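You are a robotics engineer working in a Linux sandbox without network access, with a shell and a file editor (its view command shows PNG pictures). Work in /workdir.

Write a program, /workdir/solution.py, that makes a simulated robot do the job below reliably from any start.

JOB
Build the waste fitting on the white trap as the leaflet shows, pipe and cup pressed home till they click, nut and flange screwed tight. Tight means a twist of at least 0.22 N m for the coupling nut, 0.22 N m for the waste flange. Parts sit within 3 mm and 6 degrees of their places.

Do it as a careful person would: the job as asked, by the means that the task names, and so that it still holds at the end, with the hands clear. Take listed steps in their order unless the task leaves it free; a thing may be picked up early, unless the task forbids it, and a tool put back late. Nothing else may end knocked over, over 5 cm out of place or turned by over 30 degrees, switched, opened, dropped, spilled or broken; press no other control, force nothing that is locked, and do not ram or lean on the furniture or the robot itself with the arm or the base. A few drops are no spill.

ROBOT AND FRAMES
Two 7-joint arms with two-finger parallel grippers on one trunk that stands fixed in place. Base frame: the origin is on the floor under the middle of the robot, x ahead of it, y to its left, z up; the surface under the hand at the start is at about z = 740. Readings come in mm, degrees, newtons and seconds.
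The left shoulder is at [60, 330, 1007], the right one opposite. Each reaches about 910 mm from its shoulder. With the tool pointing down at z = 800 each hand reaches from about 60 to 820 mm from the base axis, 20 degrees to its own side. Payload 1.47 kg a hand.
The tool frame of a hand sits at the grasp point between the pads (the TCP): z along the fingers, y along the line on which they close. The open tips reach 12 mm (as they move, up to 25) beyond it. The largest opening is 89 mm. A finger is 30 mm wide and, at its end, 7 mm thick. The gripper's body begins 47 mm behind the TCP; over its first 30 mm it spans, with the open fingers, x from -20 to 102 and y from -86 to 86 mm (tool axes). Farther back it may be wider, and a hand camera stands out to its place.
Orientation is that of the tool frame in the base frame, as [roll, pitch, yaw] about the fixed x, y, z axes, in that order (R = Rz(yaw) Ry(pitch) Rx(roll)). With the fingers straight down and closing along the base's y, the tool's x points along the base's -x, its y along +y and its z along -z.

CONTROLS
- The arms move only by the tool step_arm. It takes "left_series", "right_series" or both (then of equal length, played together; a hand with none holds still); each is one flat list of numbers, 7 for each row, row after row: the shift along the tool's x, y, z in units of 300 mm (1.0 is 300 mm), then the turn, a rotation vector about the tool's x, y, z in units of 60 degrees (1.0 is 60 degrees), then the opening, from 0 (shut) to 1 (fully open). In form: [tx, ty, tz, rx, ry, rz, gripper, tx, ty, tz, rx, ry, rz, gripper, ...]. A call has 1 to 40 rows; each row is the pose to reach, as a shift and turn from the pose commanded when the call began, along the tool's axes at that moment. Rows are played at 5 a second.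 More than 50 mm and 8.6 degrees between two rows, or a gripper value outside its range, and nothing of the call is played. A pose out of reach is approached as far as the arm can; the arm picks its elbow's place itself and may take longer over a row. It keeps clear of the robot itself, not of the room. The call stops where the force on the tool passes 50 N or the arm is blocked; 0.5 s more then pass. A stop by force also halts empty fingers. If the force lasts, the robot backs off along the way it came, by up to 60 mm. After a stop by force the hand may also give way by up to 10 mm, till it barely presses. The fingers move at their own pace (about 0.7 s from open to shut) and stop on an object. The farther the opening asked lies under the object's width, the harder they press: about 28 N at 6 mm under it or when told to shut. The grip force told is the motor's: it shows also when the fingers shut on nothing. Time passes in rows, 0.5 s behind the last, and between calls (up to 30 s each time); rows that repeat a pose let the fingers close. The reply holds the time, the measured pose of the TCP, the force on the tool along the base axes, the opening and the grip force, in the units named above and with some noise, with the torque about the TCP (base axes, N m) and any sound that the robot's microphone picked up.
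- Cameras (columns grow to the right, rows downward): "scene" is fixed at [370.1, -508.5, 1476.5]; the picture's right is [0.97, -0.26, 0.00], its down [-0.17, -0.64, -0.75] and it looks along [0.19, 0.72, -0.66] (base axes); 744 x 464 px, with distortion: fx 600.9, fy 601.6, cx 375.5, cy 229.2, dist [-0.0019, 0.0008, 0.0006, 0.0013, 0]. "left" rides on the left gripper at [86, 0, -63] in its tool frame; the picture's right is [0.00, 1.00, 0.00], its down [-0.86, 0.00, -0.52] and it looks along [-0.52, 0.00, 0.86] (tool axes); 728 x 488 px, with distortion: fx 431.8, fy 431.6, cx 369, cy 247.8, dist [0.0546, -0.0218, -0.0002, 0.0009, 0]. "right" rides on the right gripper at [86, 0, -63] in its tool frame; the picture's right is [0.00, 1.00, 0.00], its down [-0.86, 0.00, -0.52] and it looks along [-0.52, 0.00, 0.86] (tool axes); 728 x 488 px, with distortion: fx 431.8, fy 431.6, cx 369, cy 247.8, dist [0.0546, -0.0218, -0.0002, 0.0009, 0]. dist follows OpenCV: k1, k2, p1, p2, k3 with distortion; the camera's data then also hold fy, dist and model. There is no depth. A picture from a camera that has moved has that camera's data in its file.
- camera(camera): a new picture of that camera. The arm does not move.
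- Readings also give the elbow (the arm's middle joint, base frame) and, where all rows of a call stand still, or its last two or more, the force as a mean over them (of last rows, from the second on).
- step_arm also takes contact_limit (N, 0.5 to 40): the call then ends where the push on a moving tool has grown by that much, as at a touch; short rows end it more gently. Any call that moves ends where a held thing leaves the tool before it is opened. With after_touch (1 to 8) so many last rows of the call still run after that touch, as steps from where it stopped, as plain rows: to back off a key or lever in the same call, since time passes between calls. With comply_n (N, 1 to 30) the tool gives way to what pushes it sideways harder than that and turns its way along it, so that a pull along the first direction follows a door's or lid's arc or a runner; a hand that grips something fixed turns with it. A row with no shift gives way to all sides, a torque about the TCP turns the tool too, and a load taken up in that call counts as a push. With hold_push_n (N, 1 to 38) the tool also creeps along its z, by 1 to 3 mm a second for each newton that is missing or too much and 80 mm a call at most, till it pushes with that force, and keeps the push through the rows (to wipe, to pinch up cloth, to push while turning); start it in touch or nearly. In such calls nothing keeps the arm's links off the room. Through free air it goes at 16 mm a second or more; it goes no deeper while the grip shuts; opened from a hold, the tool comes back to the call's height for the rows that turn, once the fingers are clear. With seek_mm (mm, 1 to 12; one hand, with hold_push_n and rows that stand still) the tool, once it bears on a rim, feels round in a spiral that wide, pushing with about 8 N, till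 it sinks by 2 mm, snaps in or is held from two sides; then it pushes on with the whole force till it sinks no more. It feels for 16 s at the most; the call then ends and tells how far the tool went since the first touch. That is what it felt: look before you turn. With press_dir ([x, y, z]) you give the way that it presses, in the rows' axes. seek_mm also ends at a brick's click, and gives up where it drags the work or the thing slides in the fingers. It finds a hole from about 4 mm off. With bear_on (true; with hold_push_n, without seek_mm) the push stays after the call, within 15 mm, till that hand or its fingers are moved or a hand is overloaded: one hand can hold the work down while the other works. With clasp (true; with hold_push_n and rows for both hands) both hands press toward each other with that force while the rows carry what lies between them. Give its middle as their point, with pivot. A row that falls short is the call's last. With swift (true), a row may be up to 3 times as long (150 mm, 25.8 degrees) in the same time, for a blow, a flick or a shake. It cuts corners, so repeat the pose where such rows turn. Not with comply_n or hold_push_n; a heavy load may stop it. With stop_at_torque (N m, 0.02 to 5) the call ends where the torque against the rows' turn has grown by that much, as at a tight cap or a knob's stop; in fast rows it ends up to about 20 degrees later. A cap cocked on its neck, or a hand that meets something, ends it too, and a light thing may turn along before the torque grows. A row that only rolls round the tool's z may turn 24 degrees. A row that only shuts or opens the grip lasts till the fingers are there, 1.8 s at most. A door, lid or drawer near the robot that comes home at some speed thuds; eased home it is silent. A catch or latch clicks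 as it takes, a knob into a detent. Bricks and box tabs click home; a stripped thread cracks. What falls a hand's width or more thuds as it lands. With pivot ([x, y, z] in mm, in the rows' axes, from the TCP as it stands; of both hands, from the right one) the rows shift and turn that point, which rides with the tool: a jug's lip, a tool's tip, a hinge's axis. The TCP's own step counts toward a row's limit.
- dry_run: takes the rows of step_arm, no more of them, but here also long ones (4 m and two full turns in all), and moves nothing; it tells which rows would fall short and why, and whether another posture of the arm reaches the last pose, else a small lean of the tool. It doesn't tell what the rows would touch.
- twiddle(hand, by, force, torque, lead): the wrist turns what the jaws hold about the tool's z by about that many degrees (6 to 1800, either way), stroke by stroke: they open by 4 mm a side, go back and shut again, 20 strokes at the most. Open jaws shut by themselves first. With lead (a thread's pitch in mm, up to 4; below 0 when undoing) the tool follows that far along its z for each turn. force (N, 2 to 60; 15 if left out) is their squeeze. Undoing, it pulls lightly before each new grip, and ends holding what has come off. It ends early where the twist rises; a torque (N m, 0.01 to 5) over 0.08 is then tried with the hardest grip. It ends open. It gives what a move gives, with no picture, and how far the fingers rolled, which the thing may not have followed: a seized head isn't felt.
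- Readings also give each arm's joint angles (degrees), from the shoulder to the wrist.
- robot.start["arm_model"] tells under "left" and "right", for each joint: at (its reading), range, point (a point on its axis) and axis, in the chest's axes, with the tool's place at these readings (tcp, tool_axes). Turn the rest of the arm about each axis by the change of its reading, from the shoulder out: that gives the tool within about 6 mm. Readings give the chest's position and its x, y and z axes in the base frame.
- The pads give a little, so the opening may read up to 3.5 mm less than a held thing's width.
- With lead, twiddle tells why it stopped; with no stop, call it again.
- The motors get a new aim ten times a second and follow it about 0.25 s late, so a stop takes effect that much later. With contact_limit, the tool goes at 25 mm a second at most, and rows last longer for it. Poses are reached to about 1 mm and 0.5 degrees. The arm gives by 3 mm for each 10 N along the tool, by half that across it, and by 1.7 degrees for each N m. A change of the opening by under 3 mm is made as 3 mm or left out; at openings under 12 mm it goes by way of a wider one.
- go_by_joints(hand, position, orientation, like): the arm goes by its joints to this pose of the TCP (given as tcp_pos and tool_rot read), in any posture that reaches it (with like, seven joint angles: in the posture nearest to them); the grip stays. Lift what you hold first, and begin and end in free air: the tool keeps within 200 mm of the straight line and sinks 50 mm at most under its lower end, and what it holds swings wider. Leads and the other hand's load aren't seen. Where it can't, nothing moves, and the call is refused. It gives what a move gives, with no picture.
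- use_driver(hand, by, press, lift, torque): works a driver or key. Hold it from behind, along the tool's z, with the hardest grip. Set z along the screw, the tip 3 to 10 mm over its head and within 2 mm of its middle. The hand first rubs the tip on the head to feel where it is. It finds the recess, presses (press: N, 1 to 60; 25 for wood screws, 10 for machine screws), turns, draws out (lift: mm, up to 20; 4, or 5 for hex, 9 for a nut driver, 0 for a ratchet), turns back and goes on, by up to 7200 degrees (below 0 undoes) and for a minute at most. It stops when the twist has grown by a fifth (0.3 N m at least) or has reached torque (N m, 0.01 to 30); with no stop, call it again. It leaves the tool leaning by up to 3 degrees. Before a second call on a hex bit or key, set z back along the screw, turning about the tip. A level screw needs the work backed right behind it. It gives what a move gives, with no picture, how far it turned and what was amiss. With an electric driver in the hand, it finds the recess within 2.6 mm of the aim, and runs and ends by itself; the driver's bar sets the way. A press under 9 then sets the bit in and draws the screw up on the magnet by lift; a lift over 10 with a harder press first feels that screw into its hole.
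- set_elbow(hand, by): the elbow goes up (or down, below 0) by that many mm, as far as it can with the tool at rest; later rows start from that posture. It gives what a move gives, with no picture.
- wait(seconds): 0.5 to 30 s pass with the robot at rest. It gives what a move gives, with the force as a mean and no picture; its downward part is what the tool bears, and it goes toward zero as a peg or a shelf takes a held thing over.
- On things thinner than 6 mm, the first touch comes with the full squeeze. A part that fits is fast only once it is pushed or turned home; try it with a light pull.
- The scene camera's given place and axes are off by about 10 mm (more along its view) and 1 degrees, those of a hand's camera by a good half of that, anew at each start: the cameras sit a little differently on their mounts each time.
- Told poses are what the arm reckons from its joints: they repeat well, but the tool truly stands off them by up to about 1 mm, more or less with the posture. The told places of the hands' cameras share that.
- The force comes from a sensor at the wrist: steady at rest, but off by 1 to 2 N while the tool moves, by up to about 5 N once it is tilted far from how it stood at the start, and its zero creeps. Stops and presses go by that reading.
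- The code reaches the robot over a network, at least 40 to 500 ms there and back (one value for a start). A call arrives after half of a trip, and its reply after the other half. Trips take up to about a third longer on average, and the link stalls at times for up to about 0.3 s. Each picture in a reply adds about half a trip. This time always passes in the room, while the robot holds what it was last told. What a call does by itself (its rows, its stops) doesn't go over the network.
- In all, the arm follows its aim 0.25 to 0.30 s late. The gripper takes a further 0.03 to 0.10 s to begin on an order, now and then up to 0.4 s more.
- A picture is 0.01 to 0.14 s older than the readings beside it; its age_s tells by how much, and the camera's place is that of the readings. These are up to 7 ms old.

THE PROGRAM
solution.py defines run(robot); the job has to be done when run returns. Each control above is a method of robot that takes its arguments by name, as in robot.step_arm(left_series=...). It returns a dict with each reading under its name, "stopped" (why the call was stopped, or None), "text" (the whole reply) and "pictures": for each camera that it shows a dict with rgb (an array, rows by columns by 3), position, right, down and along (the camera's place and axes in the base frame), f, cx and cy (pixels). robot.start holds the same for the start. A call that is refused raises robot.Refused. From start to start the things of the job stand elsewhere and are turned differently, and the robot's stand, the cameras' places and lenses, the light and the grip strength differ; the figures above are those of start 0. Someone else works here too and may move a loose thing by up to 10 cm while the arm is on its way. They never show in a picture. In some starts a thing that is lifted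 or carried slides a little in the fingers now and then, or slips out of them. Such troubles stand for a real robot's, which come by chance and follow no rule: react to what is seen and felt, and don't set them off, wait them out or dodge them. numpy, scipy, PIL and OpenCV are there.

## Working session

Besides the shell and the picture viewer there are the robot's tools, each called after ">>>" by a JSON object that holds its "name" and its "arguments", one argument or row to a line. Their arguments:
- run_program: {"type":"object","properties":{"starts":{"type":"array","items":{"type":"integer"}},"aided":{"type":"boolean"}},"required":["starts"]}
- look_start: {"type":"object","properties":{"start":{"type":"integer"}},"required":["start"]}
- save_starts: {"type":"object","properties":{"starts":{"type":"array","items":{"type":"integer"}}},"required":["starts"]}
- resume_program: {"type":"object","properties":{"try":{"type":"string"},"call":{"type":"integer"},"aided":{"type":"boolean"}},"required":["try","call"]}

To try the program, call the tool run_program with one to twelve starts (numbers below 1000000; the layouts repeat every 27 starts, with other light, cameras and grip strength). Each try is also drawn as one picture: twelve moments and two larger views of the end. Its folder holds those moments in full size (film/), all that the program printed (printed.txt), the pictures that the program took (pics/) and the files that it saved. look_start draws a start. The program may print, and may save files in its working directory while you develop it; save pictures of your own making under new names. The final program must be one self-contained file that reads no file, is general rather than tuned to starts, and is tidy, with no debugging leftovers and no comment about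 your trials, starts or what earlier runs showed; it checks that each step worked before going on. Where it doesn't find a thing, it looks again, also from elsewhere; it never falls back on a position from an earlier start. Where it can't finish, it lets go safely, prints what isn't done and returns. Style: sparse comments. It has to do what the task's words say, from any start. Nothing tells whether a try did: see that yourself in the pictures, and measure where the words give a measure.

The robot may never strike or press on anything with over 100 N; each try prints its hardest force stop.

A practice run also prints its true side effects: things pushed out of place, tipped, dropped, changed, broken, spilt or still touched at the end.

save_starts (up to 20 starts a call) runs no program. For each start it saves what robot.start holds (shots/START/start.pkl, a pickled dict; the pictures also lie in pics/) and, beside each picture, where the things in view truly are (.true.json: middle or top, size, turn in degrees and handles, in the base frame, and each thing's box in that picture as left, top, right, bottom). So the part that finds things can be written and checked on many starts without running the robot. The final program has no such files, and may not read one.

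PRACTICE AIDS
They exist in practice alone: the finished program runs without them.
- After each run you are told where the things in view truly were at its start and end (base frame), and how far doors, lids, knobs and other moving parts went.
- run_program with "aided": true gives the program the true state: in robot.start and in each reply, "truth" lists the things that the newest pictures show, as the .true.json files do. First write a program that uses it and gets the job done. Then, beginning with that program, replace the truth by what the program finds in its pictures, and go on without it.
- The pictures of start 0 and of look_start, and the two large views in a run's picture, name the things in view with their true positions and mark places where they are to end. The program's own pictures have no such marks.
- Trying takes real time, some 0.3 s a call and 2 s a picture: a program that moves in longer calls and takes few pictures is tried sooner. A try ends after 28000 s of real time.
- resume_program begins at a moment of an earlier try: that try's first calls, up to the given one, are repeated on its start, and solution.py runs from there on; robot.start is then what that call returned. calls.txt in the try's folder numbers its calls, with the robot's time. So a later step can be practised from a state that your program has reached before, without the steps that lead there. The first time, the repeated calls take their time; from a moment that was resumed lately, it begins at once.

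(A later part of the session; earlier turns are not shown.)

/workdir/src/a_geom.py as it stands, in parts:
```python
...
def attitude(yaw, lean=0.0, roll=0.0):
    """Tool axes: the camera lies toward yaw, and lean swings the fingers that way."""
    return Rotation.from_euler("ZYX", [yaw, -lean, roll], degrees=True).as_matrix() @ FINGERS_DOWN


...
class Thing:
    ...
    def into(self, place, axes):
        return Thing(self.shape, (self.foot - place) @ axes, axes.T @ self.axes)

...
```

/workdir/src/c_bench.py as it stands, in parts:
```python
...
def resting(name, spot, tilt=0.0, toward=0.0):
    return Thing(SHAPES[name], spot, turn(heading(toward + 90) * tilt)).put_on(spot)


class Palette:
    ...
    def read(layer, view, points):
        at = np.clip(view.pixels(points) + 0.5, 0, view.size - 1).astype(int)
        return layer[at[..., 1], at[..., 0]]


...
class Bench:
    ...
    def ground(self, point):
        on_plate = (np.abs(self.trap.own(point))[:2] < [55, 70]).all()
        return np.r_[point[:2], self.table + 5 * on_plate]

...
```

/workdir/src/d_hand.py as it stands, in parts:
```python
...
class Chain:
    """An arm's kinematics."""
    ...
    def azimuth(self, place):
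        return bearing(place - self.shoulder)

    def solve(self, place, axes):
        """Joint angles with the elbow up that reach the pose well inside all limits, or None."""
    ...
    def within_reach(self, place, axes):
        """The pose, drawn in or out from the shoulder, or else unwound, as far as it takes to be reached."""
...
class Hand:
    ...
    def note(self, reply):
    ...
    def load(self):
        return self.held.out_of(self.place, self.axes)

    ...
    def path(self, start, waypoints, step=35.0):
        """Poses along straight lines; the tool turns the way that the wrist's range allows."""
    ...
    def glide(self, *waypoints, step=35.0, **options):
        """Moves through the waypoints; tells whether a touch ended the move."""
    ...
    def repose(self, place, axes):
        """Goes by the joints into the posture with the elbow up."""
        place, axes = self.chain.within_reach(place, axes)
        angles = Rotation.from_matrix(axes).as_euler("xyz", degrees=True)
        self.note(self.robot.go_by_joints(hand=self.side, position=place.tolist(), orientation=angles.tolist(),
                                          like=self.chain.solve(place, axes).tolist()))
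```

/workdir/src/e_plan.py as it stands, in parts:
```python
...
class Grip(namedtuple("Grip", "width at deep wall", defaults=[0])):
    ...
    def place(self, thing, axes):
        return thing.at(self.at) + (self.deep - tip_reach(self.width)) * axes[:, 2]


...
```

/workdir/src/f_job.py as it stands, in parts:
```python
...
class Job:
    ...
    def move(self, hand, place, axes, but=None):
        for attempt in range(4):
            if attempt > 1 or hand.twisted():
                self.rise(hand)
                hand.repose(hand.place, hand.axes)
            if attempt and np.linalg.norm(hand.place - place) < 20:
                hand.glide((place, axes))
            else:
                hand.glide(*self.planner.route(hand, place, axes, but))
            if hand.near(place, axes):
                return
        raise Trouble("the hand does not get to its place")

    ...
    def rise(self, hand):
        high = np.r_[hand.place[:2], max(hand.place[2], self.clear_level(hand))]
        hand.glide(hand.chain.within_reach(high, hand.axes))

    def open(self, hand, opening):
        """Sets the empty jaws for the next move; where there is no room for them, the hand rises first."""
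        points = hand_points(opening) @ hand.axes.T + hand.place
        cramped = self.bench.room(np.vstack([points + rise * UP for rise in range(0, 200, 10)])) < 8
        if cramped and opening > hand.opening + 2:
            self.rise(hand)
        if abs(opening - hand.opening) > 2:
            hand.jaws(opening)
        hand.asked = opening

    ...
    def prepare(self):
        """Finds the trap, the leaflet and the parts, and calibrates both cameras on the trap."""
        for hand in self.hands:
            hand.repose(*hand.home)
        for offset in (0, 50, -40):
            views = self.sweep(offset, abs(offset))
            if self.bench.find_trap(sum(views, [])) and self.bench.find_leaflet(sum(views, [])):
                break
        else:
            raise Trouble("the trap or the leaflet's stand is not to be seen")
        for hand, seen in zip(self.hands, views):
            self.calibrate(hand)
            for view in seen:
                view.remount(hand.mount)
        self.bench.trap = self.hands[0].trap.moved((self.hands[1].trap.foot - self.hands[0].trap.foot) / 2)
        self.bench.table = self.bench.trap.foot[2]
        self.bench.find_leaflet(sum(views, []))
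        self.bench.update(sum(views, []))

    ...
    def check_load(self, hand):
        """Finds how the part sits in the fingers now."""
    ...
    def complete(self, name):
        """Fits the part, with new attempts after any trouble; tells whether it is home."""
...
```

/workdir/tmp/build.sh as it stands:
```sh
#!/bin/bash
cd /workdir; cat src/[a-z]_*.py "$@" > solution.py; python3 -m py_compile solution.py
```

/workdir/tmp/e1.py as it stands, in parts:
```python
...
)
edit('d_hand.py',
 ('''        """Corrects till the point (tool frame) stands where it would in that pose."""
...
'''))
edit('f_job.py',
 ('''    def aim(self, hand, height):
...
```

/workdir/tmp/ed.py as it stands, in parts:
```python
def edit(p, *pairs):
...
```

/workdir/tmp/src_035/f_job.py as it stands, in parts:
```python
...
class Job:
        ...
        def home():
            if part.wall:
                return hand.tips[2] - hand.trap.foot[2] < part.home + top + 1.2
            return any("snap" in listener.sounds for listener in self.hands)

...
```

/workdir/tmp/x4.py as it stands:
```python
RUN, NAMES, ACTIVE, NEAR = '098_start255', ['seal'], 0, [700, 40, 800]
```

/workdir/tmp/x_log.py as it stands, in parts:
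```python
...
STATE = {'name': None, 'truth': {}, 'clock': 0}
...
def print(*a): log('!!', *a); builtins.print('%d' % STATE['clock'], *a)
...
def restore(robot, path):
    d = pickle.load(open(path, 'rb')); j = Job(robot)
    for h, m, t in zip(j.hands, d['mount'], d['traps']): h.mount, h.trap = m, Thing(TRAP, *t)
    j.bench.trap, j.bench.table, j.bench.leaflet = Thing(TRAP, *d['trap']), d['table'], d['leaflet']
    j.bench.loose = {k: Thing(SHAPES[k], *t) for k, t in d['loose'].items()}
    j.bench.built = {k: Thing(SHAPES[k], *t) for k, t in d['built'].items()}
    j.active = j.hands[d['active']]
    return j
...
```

```bash
cd /workdir && cp -r src tmp/src_102 && cd tmp && python3 - <<'EOF'
from ed import edit
edit('f_job.py',
('''                self.rise(hand)
                hand.repose(hand.place, hand.axes)
''','''                self.untwist(hand)
'''),
('''    def open(self, hand, opening):''','''    def untwist(self, hand):
        """Gets the elbow back up: as the hand stands, or else with it upright, or else on its own side."""
        self.rise(hand)
        upright, aside = attitude(hand.chain.azimuth(hand.place)), np.r_[hand.home[0][:2], hand.place[2]]
        for pose in (hand.place, upright), (aside, hand.home[1]), hand.home:
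            if hand.repose(hand.place, hand.axes):
                return
            hand.glide(hand.chain.within_reach(*pose))

    def open(self, hand, opening):'''),
('''            hand.repose(*hand.home)
''','''            if not hand.repose(*hand.home):
                hand.glide(hand.home)
'''))
edit('d_hand.py',
('''        """Goes by the joints into the posture with the elbow up."""''','''        """Goes by the joints into the posture with the elbow up; tells whether there was a way."""'''),
('''        self.note(self.robot.go_by_joints(hand=self.side, position=place.tolist(), orientation=angles.tolist(),
                                          like=self.chain.solve(place, axes).tolist()))
''','''        try:
            self.note(self.robot.go_by_joints(hand=self.side, position=place.tolist(), orientation=angles.tolist(),
                                              like=self.chain.solve(place, axes).tolist()))
        except self.robot.Refused:
            return False
        return True
'''))
EOF
cat > /workdir/tmp/x_held.py <<'EOF'
def run(robot):
    name = STATE['name'] = NAMES[0]
    j = restore(robot, '/workdir/runs/%s/state_%s.pkl' % (RUN, name))
    j.bench.loose.pop(name)
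    thing = resting('flange', j.bench.ground(np.array([458., 22., 0])), 62, -136)
    hand = j.active = j.hands[ACTIVE]
    hand.taken = attitude(44, 45); hand.asked = 0
    hand.held = hand.last_held = thing.into(np.array([448.2, 12.8, 773.9]), hand.taken)
    j.check_load(hand)
    j.bench.loose[name] = thing
    _fetch = j.fetch
    j.fetch = lambda n: (j.holder and j.bench.loose.pop(n, None), _fetch(n))[1]
    for name in NAMES:
        builtins.print(j.complete(name))
EOF
echo "RUN, NAMES, ACTIVE, NEAR = '102_start265', ['flange', 'plug'], 1, [700, 40, 800]" > /workdir/tmp/x4.py
cd /workdir; sed -i "s/^wrapm(Hand, 'repose'.*/wrapm(Hand, 'repose', lambda h, *a: STATE['clock'] > 10 and log('  repose', h.joints.round()), lambda h, r, *a: (STATE['clock'] > 10 or not r) and log('  reposed', r, h.joints.round()))/" tmp/x_log.py; tmp/build.sh tmp/x_log.py tmp/x4.py tmp/x_held.py
```

```text
(no output)
```

>>> {"name": "resume_program", "arguments": {
  "try": "102_start265",
  "call": 335,
  "aided": true
}}

```text
start 265: the program ran to its end; ended at 1081 s after 230 calls; force stops 0; side effects: none; picture: runs/106_start265/film.png
truly, at the start (base frame, mm): pipe seal middle [521.0, 217.0, 744.0], turned -40.0 degrees; waste gasket middle [561.0, -128.0, 744.0], turned 139.0 degrees; basin plug middle [325.0, -78.0, 755.0], turned -51.0 degrees; tail pipe middle [626.0, 370.0, 756.0], turned -85.0 degrees; coupling nut middle [632.0, 256.0, 751.0], turned -31.0 degrees; waste cup middle [683.0, -66.0, 762.0], turned -13.0 degrees; waste flange middle [442.0, 4.0, 754.0], turned 123.0 degrees
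truly, at the end (base frame, mm): waste gasket middle [601.0, 50.0, 908.0], turned 159.0 degrees; basin plug middle [600.0, 50.0, 916.0], turned -24.0 degrees; tail pipe middle [600.0, 50.0, 842.0], turned -104.0 degrees; coupling nut middle [600.0, 50.0, 833.0], turned -58.0 degrees; waste cup middle [600.0, 50.0, 886.0], turned -2.0 degrees; waste flange middle [600.0, 50.0, 906.0], turned -138.0 degrees; leaflet middle [864.0, 46.0, 873.0], turned -94.0 degrees
642 flange: it slipped out of the fingers
726 flange: it does not show in the fingers
770 flange: it slipped out of the fingers
845 flange: it slipped out of the fingers
True
True
```

```bash
cd /workdir && cut -c1-220 runs/106_start265/log.txt
```

```text
 604   >> ['taken']
 604   >> ['taken']
 604   load [0.2 0.  1.5] turn 1.1 [0.44, 0.61] w 57.5 err [ 0.7  0.1 -0.1] tilt 61/61
 604 state flange after call 1
 604 == flange
 606   repose [ 143.  -35.  -72.  118.  108.  -47. -121.]
 606   reposed False [ 143.  -35.  -72.  118.  108.  -47. -121.]
 608   >> ['right hand out of reach, approached as far as the arm can: row 4 (row 4: joint 1 at its end (1 is at the shoulder); short by 0.0 mm and 6.0 degrees)']
 608   repose [ 176.  -48.  -89.   82.  119.  -80. -142.]
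 608   reposed False [ 176.  -48.  -89.   82.  119.  -80. -142.]
 611   repose [ 101.  -47.  -73.  104.  136.  -92. -147.]
 611   reposed False [ 101.  -47.  -73.  104.  136.  -92. -147.]
 615   >> ['right hand out of reach, approached as far as the arm can: row 10 (row 10: joint 1, 6 at its end (1 is at the shoulder); short by 32.0 mm and 4.0 degrees)']
 616   >> ['right hand out of reach, approached as far as the arm can: row 1 (row 1: joint 1, 6 at its end (1 is at the shoulder); short by 18.0 mm and 0.0 degrees)']
 616   repose [ 175.  -46. -127.   55.  153.  -95. -110.]
 616   reposed False [ 175.  -46. -127.   55.  153.  -95. -110.]
 618   repose [ 171.  -43. -118.   65.  142.  -91. -155.]
 618   reposed False [ 171.  -43. -118.   65.  142.  -91. -155.]
 620   repose [  97.  -32.  -84.  104.  148.  -81. -160.]
 620   reposed False [  97.  -32.  -84.  104.  148.  -81. -160.]
 624   >> ['right hand out of reach, approached as far as the arm can: row 10 (row 10: joint 1, 6 at its end (1 is at the shoulder); short by 35.0 mm and 4.0 degrees)']
 625   >> ['right hand out of reach, approached as far as the arm can: row 1 (row 1: joint 1, 6 at its end (1 is at the shoulder); short by 19.0 mm and 0.0 degrees)']
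 625   repose [ 175.  -46. -128.   55.  153.  -95. -111.]
 625   reposed False [ 175.  -46. -128.   55.  153.  -95. -111.]
 627   repose [ 169.  -44. -115.   66.  141.  -91. -154.]
 627   reposed False [ 169.  -44. -115.   66.  141.  -91. -154.]
 630   repose [  97.  -34.  -82.  105.  145.  -82. -158.]
 630   reposed False [  97.  -34.  -82.  105.  145.  -82. -158.]
 633   >> ['right hand out of reach, approached as far as the arm can: row 10 (row 10: joint 1, 6 at its end (1 is at the shoulder); short by 32.0 mm and 4.0 degrees)']
 634   >> ['right hand out of reach, approached as far as the arm can: row 1 (row 1: joint 1, 6 at its end (1 is at the shoulder); short by 20.0 mm and 0.0 degrees)']
 634   repose [ 175.  -46. -127.   55.  153.  -95. -110.]
 634   reposed False [ 175.  -46. -127.   55.  153.  -95. -110.]
 636   repose [ 170.  -43. -118.   66.  143.  -90. -156.]
 636   reposed False [ 170.  -43. -118.   66.  143.  -90. -156.]
 639   repose [  97.  -32.  -84.  105.  148.  -81. -160.]
 639   reposed False [  97.  -32.  -84.  105.  148.  -81. -160.]
 642   >> ['right hand out of reach, approached as far as the arm can: row 10 (row 10: joint 1, 6 at its end (1 is at the shoulder); short by 35.0 mm and 4.0 degrees)', 'heard: thud', 'stopped in row 11 (right hand): the
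 642 !! flange: it slipped out of the fingers
 647   repose [ 175.  -46. -128.   55.  153.  -95. -111.]
 653   reposed True [  3.   4.  13. 103.   6.  79.  48.]
 659   perched 0.37 [ -1.1  -1.1 167.6] err [192.5 154.  153.5] tilt 164/180
 659   stack None 0.37 
 669   repose [ 20.  47.  33.  48. -23.  90. -61.]
 670   reposed True [ 34.  44.   2.  48.  -1.  88. -70.]
 675 loose flange(407,-104,t180 b-54) plug(325,-77)
 678   confirm True turned 0 [0.24, 0.28] err [-0.1 -0.3 -1.3] tilt 180/180
 678 == flange
 678 take right [ 406.9 -105.3  774.8] [30. -0.  0.] effort 0
 691   shut w 37.1 low corner 11.4 [-0.4 -0.3  1.1]
 693   load [ 0.5  0.  -1. ] turn 0.4 [0.59, 0.57] w 37.1 err [ 0.3 -0.3  0. ] tilt 180/180
 693 hand over
 699   load [0.1 0.3 7.6] turn 0.6 [0.27, 0.5] w 37.1 err [-1.8  2.4  0.2] tilt 80/80
 713   load [-1.6  0.2  4.1] turn 1.4 [0.25, 0.57] w 58.1 err [ 0.1 -0.3 -2.2] tilt 79/80
 718   repose [111. -69. -81. 138.  17.  20. -91.]
 721   reposed True [  13.   -0.   -2.  132.   90.   75. -130.]
 726 !! flange: it does not show in the fingers
 728 lay down
 741   let go l [462.2  40.2 775.9] [-40.  -0.  -0.] w58.1 F[-0.4  0.6  0.6] [-140.8  -11.4   -1.3]
 748 loose flange(462,39) plug(325,-77)
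 751   confirm True turned 0 [0.26, 0.26] err [ 0.5  1.1 -0.3] tilt 0/0
 751 == flange
 751 take left [462.5  40.2 771.7] [-30.  -0.   0.] effort 6
 766   shut w 58.8 low corner 10.2 [-0.3  0.5  0. ]
 768   load [-0.  -0.3 -0.1] turn 0.1 [0.66, 0.65] w 58.8 err [ 0.7  0.4 -0.2] tilt 0/0
 770   >> ['heard: thud', 'stopped in row 5 (left hand): the held thing left the tool']
 770 !! flange: it slipped out of the fingers
 779   stack None 0.37 
 792 loose flange(391,-77,t180 b52) plug(325,-77)
 802   confirm True turned 0 [0.32, 0.24] err [-0.4 -1.  -0.3] tilt 180/180
 802 == flange
 802 take right [391.6 -79.  775.7] [30. -0.  0.] effort 1
 814   shut w 38.1 low corner 11.8 [-0.8 -0.3  1.5]
 816   load [ 0.3  0.4 -0.1] turn 0.5 [0.6, 0.6] w 38.1 err [ 0.3 -0.5 -0.3] tilt 180/180
 816 hand over
 821   load [-0.2 -0.4 -0.2] turn 0.2 [0.54, 0.54] w 37.7 err [-0.8 -0.5 -0.5] tilt 80/80
 837   load [-0.3 -0.2 -0.1] turn 0.2 [0.62, 0.62] w 58.5 err [ 0.4  0.6 -0.8] tilt 80/80
 843   repose [112. -66. -81. 138.  27.  20. -98.]
 845   >> ['heard: thud', 'stopped (left hand): the held thing left the tool']
 845 !! flange: it slipped out of the fingers
 857   stack None 0.3 
 874 loose plug(325,-77)
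 883 loose flange(453,-239,t180 b98) plug(326,-77)
 886   repose [ 13.   4.  48. 110. -27.  71. 103.]
 888   reposed True [ 63.   3.  -3. 110. -23.  70. 100.]
 891   confirm True turned 0 [0.0, 0.31] err [-0.2 -0.7 -0.2] tilt 180/180
 891 == flange
 891 take right [ 453.8 -238.8  775.8] [15. -0.  0.] effort 0
 897   repose [ 52. -18. -35. 126. -11.  69.   9.]
 899   reposed True [ 12. -14.   0. 126.   0.  68.  -0.]
 909   shut w 38.1 low corner 12.0 [-0.9 -0.1  1.1]
 910   load [-0.3  0.2  0.1] turn 0.4 [0.58, 0.58] w 38.1 err [-0.  -0.2  0. ] tilt 180/180
 910 hand over
 915   load [-0.2  0.  -0.3] turn 0.2 [0.56, 0.56] w 38.1 err [-0.3 -0.2 -0.1] tilt 80/80
 932   load [-0.7 -0.5  0.2] turn 0.3 [0.63, 0.55] w 58.8 err [ 0.1 -0.3 -0.8] tilt 81/80
 937   repose [113. -68. -81. 138.  22.  19. -95.]
 940   reposed True [  16.    0.   -4.  131.   91.   74. -130.]
 945   load [-0.2  0.1  0.2] turn 0.3 [0.66, 0.64] w 58.8 err [-0.1  1.   0.1] tilt 0/0
 947   load [ 0.  -0.2 -0. ] turn 0.0 [0.65, 0.65] w 58.8 err [-0.4  0.8  0.2] tilt 0/0
 953   let go l [601.   50.4 930.8] [-29.  -0.   0.] w58.8 F[-1.   0.4  0.2] [ -0.6   0.1 158. ]
 959   stack [ -0.4   0.4 157.9] 0.84 err [0.2 1.2 0.1] tilt 0/0
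1036   >> ['fingers rolled: 1090.0', 'strokes: 8', 'stopped: the twist at the wrist rose to the torque asked for']
1043   stack [ -0.3   0.2 151.5] 0.85 err [ 0.3  1.  -0.3] tilt 0/0
1043 state plug after call 190
1043 == plug
1043 take left [326.1 -77.9 778.8] [-60.  -0.   0.] effort 1
1057   shut w 39.1 low corner 14.6 [-0.7  1.   0.3]
1058   load [-0.3 -0.3  0.6] turn 0.4 [0.71, 0.73] w 39.1 err [ 1.   0.9 -0.4] tilt 1/0
1062   load [-0.4  0.3  0.3] turn 0.3 [0.64, 0.7] w 39.1 err [ 0.3  1.2 -0.6] tilt 0/1
1064   load [-0.1 -0.5 -0.1] turn 0.3 [0.7, 0.64] w 39.1 err [-0.5  2.1 -1. ] tilt 1/1
1073   let go l [600.7  50.3 945. ] [-33.   0.   0.] w39.1 F[-0.4  0.5  0.3] [ -0.4   0.5 165.3]
1081   stack [ -0.3   0.  159.7] 0.79 err [ 0.4  0.8 -0.7] tilt 0/0
```

```bash
cd /workdir && ls shots | head -50; cat > tmp/t_j.py <<'EOF'
import sys,pickle,glob,json
sys.path.insert(0,'/workdir')
src=''.join(open(f).read() for f in sorted(glob.glob('/workdir/src/[a-z]_*.py')))
exec(src)
np.set_printoptions(precision=1,suppress=True,linewidth=200)
start=pickle.load(open('/workdir/shots/0/start.pkl','rb'))
c=Chain(start,'right')
print(c.limits)
for z in (773.9,834,900,960,1040):
    print(z,c.solve(np.array([448.2,12.8,z]),attitude(44,45)))
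print(c.solve(np.array([400,-420,1020.]),attitude(0)))
for x,y,lean in ((450, 330, 22), (640, 330, 31), (640, 70, 31), (450, 70, 22)):
    print(c.solve(np.array([x,-y,1020.]),attitude(0,lean)))
EOF
python3 tmp/t_j.py; grep -h "repose" runs/0[6-9]*/log.txt runs/10[0-5]*/log.txt | grep -v "144\. *-36" | awk '{$1="";print}' | head -150
```

```text
0
1
10
11
12
13
14
15
16
17
18
19
2
20
21
22
23
24
25
26
3
4
5
6
7
8
9
[[-175.  175.]
 [-116.  118.]
 [-175.  175.]
 [  -3.  181.]
 [-175.  175.]
 [ -95.  178.]
 [-175.  175.]]
773.9 [ 31.8  30.9   8.8 146.4  -0.1 -41.8  -6.3]
834 [ 32.8  17.5   7.1 149.7  -3.  -31.9  -2.1]
900 [ 36.5   4.    0.7 150.2 -14.5 -19.5   8.8]
960 [ 60.4  -6.6 -13.6 147.3  29.1  -6.7 -28. ]
1040 [ 42.7 -16.2  -0.7 142.7   8.3   8.6  -9.7]
[-14.8 -24.6   0.  132.    0.   72.6 -14.8]
[  0.  -33.7   0.  146.2  -0.   45.5   0. ]
[  0.    0.2   0.  120.4  -0.   28.4   0. ]
[ 29.5  12.2  -2.3 103.7 -21.7  38.   41.5]
[ 40.1 -14.1  -1.1 129.  -18.5  49.2  49.2]
 repose [ 45. 46. -29. 61. 21. 77. 100.]
 repose [ 10. 52. 41. 56. -31. 81. -97.]
 repose [ 63. -24. -44. 156. 19. -1. -42.]
 repose [-10. 52. 38. 67. 22. 69. 83.]
 repose [ -22. 52. 36. 55. 12. 101. -116.]
 repose [ 42. 38. -29. 76. 18. 71. 100.]
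 repose [ 10. 29. 29. 98. -25. 32. 16.]
 repose [ 29. 34. -38. 83. 50. 105. -139.]
 repose [ 8. 22. 33. 109. -23. 29. 16.]
 repose [ 27. -31. -34. 131. -17. 76. 2.]
 repose [ -7. 29. 38. 90. -19. 67. 12.]
 repose [ 25. 43. 24. 72. -54. 98. -50.]
 repose [ 16. -27. -25. 131. -12. 74. -4.]
 repose [-49. -13. 29. 126. -17. 67. 99.]
 repose [ 19. -49. -69. 126. -25. 70. -64.]
 repose [-11. 30. 47. 87. -22. 73. 11.]
 repose [ 54. 48. -33. 43. 19. 91. -11.]
 repose [ 20. 16. 26. 94. -30. 74. 100.]
 repose [ 11. 55. -30. 31. 24. 98. 41.]
 repose [ 46. 25. -31. 80. 13. 78. 62.]
 repose [ 110. -60. -79. 137. 38. 24. -104.]
 repose [ -4. 4. 41. 106. -3. 71. -2.]
 repose [ 1. 20. 53. 86. -16. 82. 9.]
 repose [ 13. 30. 33. 99. -28. 33. 18.]
 repose [ 21. -29. -30. 131. -14. 75. -1.]
 repose [ 5. 17. 31. 115. -18. 26. 13.]
 repose [ 32. 49. -25. 62. 62. 91. 60.]
 repose [ 34. -33. -39. 131. -21. 77. 5.]
 repose [ 25. 23. 27. 85. -33. 77. 100.]
 repose [-24. 30. 34. 92. 4. 57. -79.]
 repose [ 47. 66. -62. 44. 10. 102. 102.]
 repose [ 20. 24. 31. 82. -12. 77. 7.]
 repose [ 29. 57. -58. 44. 14. 103. 101.]
 repose [ 7. 30. 28. 79. -14. 74. 8.]
 repose [ 17. -28. -26. 132. -13. 75. -3.]
 repose [ 4. 42. 42. 75. -27. 74. -96.]
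 repose [ 39. -36. -42. 131. -24. 78. 7.]
 repose [ 37. -35. -41. 132. -23. 77. 7.]
 repose [ 10. 37. 33. 70. -20. 78. -60.]
 repose [ 68. -60. -54. 128. -44. 95. 28.]
 repose [ 7. 39. 39. 70. -24. 79. -58.]
 repose [ 17. -28. -26. 132. -12. 74. -3.]
 repose [-39. 16. 37. 135. 88. 92. -57.]
 repose [ 108. -17. -90. 132. 82. 58. -130.]
 repose [ 15. 25. 43. 84. -17. 78. 14.]
 repose [ 61. -52. -53. 129. -39. 89. 22.]
 repose [ 11. 37. 33. 65. -20. 83. -60.]
 repose [ 18. -28. -27. 132. -13. 74. -3.]
 repose [ 30. 45. 3. 43. -2. 100. -1.]
 repose [ 46. 46. -29. 62. 21. 77. 100.]
 repose [ 8. 50. 41. 60. -31. 80. -96.]
 repose [ 17. -28. -26. 132. -13. 74. -2.]
 repose [ 5. 16. 31. 117. -17. 25. 12.]
 repose [ 32. -32. -38. 131. -20. 76. 3.]
 repose [ 6. 17. 30. 115. -19. 25. 14.]
 repose [ 34. -33. -39. 131. -21. 77. 5.]
 repose [-23. 14. 40. 113. -62. 65. 113.]
 repose [ 25. 1. 32. 102. -1. 77. -3.]
 repose [ 5. 14. 32. 119. -16. 24. 12.]
 repose [ 31. -32. -37. 132. -20. 76. 4.]
 repose [ 17. -28. -26. 132. -12. 74. -3.]
 repose [-40. 33. 45. 80. 23. 78. -98.]
 repose [ 6. 15. 30. 118. -17. 25. 13.]
 repose [ 32. -32. -38. 131. -20. 77. 4.]
 repose [ 53. 33. -34. 84. 19. 70. -11.]
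 repose [ 41. 38. -29. 75. 18. 72. 100.]
 repose [ 11. 29. 29. 98. -24. 32. 16.]
 repose [ -11. 20. 41. 108. 40. 52. -101.]
 repose [ 19. -29. -28. 132. -14. 74. -2.]
 repose [ 8. 18. 29. 114. -19. 26. 14.]
 repose [ 33. -32. -38. 131. -20. 77. 4.]
 repose [ 8. 23. 33. 108. -24. 29. 17.]
 repose [ 28. -31. -35. 131. -17. 76. 1.]
 repose [-60. -11. 64. 142. -40. -1. 55.]
 repose [ 43. 45. -30. 64. 21. 76. 100.]
 repose [ 18. 60. 40. 41. -34. 87. -100.]
 repose [ 17. 14. -15. 115. 68. 23. -83.]
 repose [ 0. 34. 36. 84. -21. 68. -98.]
 repose [ 41. -36. -44. 131. -24. 78. 8.]
 repose [ 33. 52. -29. 35. 22. 96. 77.]
 repose [ 7. 14. 29. 118. -15. 25. 10.]
 repose [ 34. -33. -39. 131. -21. 76. 5.]
 repose [ 1. 33. 36. 85. -20. 68. -98.]
 repose [ 41. -36. -44. 130. -25. 79. 8.]
 repose [ 10. 51. 14. 37. -2. 92. -86.]
 repose [ 17. -28. -26. 131. -12. 74. -3.]
 repose [ 43. 40. -28. 71. 19. 73. 100.]
 repose [ 22. 63. 40. 33. -34. 90. -101.]
 repose [ 29. -32. -36. 132. -18. 75. 2.]
 repose [ 5. 17. 31. 116. -19. 26. 13.]
 repose [ 34. -34. -39. 131. -21. 77. 5.]
 repose [-21. 28. 33. 92. -16. 65. 18.]
 repose [ 14. 4. -15. 131. -58. 0. 60.]
 repose [ 7. 22. 33. 109. -24. 29. 16.]
 repose [ 29. -31. -35. 131. -18. 76. 2.]
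 repose [ 30. -8. -35. 118. -5. 69. -2.]
 repose [ 5. 16. 31. 117. -18. 25. 13.]
 repose [ 32. -32. -38. 131. -19. 76. 3.]
 repose [ 30. 52. 27. 58. -57. 105. -51.]
 repose [ 12. 29. 34. 101. -28. 32. 18.]
 repose [ 19. -28. -28. 132. -13. 74. -2.]
 repose [ 16. 51. -25. 56. 49. 111. 42.]
 repose [ 9. 23. 34. 108. -25. 29. 17.]
 repose [ 22. -29. -31. 131. -15. 75. -1.]
 repose [ 28. -22. -33. 150. 50. 18. -82.]
 repose [ 1. 35. 37. 83. -22. 69. -97.]
 repose [ 41. -36. -44. 131. -25. 79. 8.]
 repose [ 47. -21. -27. 148. 50. 38. -98.]
 repose [ 18. 45. 29. 63. -20. 77. 10.]
 repose [ 42. 37. -28. 77. 17. 70. 100.]
 repose [ 8. 28. 31. 101. -25. 32. 16.]
 repose [ 29. 34. -37. 83. 50. 105. -140.]
 repose [ 8. 22. 32. 108. -23. 29. 16.]
 repose [ 29. -31. -35. 131. -18. 76. 3.]
 repose [-35. 18. 31. 108. -16. 34. 11.]
 repose [ 13. 29. 33. 99. -28. 32. 18.]
 repose [ 22. -30. -30. 132. -15. 75. -1.]
 repose [ 21. -28. -29. 131. -14. 75. -2.]
 repose [ 33. 55. 28. 31. -23. 97. -64.]
 repose [113. -72. -82. 138. 10. 18. -85.]
 repose [-48. -28. 27. 131. 13. 75. -27.]
 repose [ 45. 49. -29. 58. 22. 79. 101.]
 repose [ 9. 52. 41. 56. -31. 81. -97.]
 repose [ 34. 48. -33. 69. 69. 86. 67.]
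 repose [ 5. 16. 31. 117. -18. 25. 13.]
 repose [ -2. 6. 38. 121. 49. 61. -113.]
 repose [ 34. -34. -39. 131. -21. 77. 5.]
 repose [ 6. 16. 31. 117. -17. 25. 12.]
 repose [ 36. 48. -27. 63. 60. 90. 65.]
 repose [ 33. -34. -38. 132. -20. 76. 5.]
 repose [ 22. 46. 29. 49. -20. 89. -62.]
 repose [ 110. -44. -82. 134. 61. 35. -121.]
 repose [ 3. 40. 41. 77. -26. 72. -96.]
 repose [ 38. -35. -42. 131. -23. 78. 7.]
 repose [ 12. 55. 40. 50. -32. 84. -98.]
 repose [ 41. -37. -44. 131. -25. 79. 8.]
 repose [ 48. -19. -24. 151. 58. 5. -72.]
 repose [ 45. 48. -30. 59. 22. 78. 100.]
 repose [ 9. 52. 41. 57. -31. 81. -97.]
 repose [ 14. -27. -24. 131. -11. 74. -4.]
 repose [ 6. 17. 30. 115. -19. 26. 14.]
 repose [ -1. -2. 35. 138. 81. 23. -103.]
 repose [ 35. -33. -40. 131. -21. 77. 5.]
 repose [ 6. 16. 29. 116. -16. 25. 11.]
 repose [ 34. -33. -40. 131. -21. 76. 4.]
 repose [-24. 15. 40. 112. -62. 66. 113.]
 repose [ 27. 2. 30. 102. -1. 77. -3.]
 repose [ 5. 15. 30. 118. -16. 25. 12.]
 repose [ 34. -33. -39. 131. -21. 77. 5.]
 repose [ 22. -29. -30. 131. -15. 75. -1.]
```

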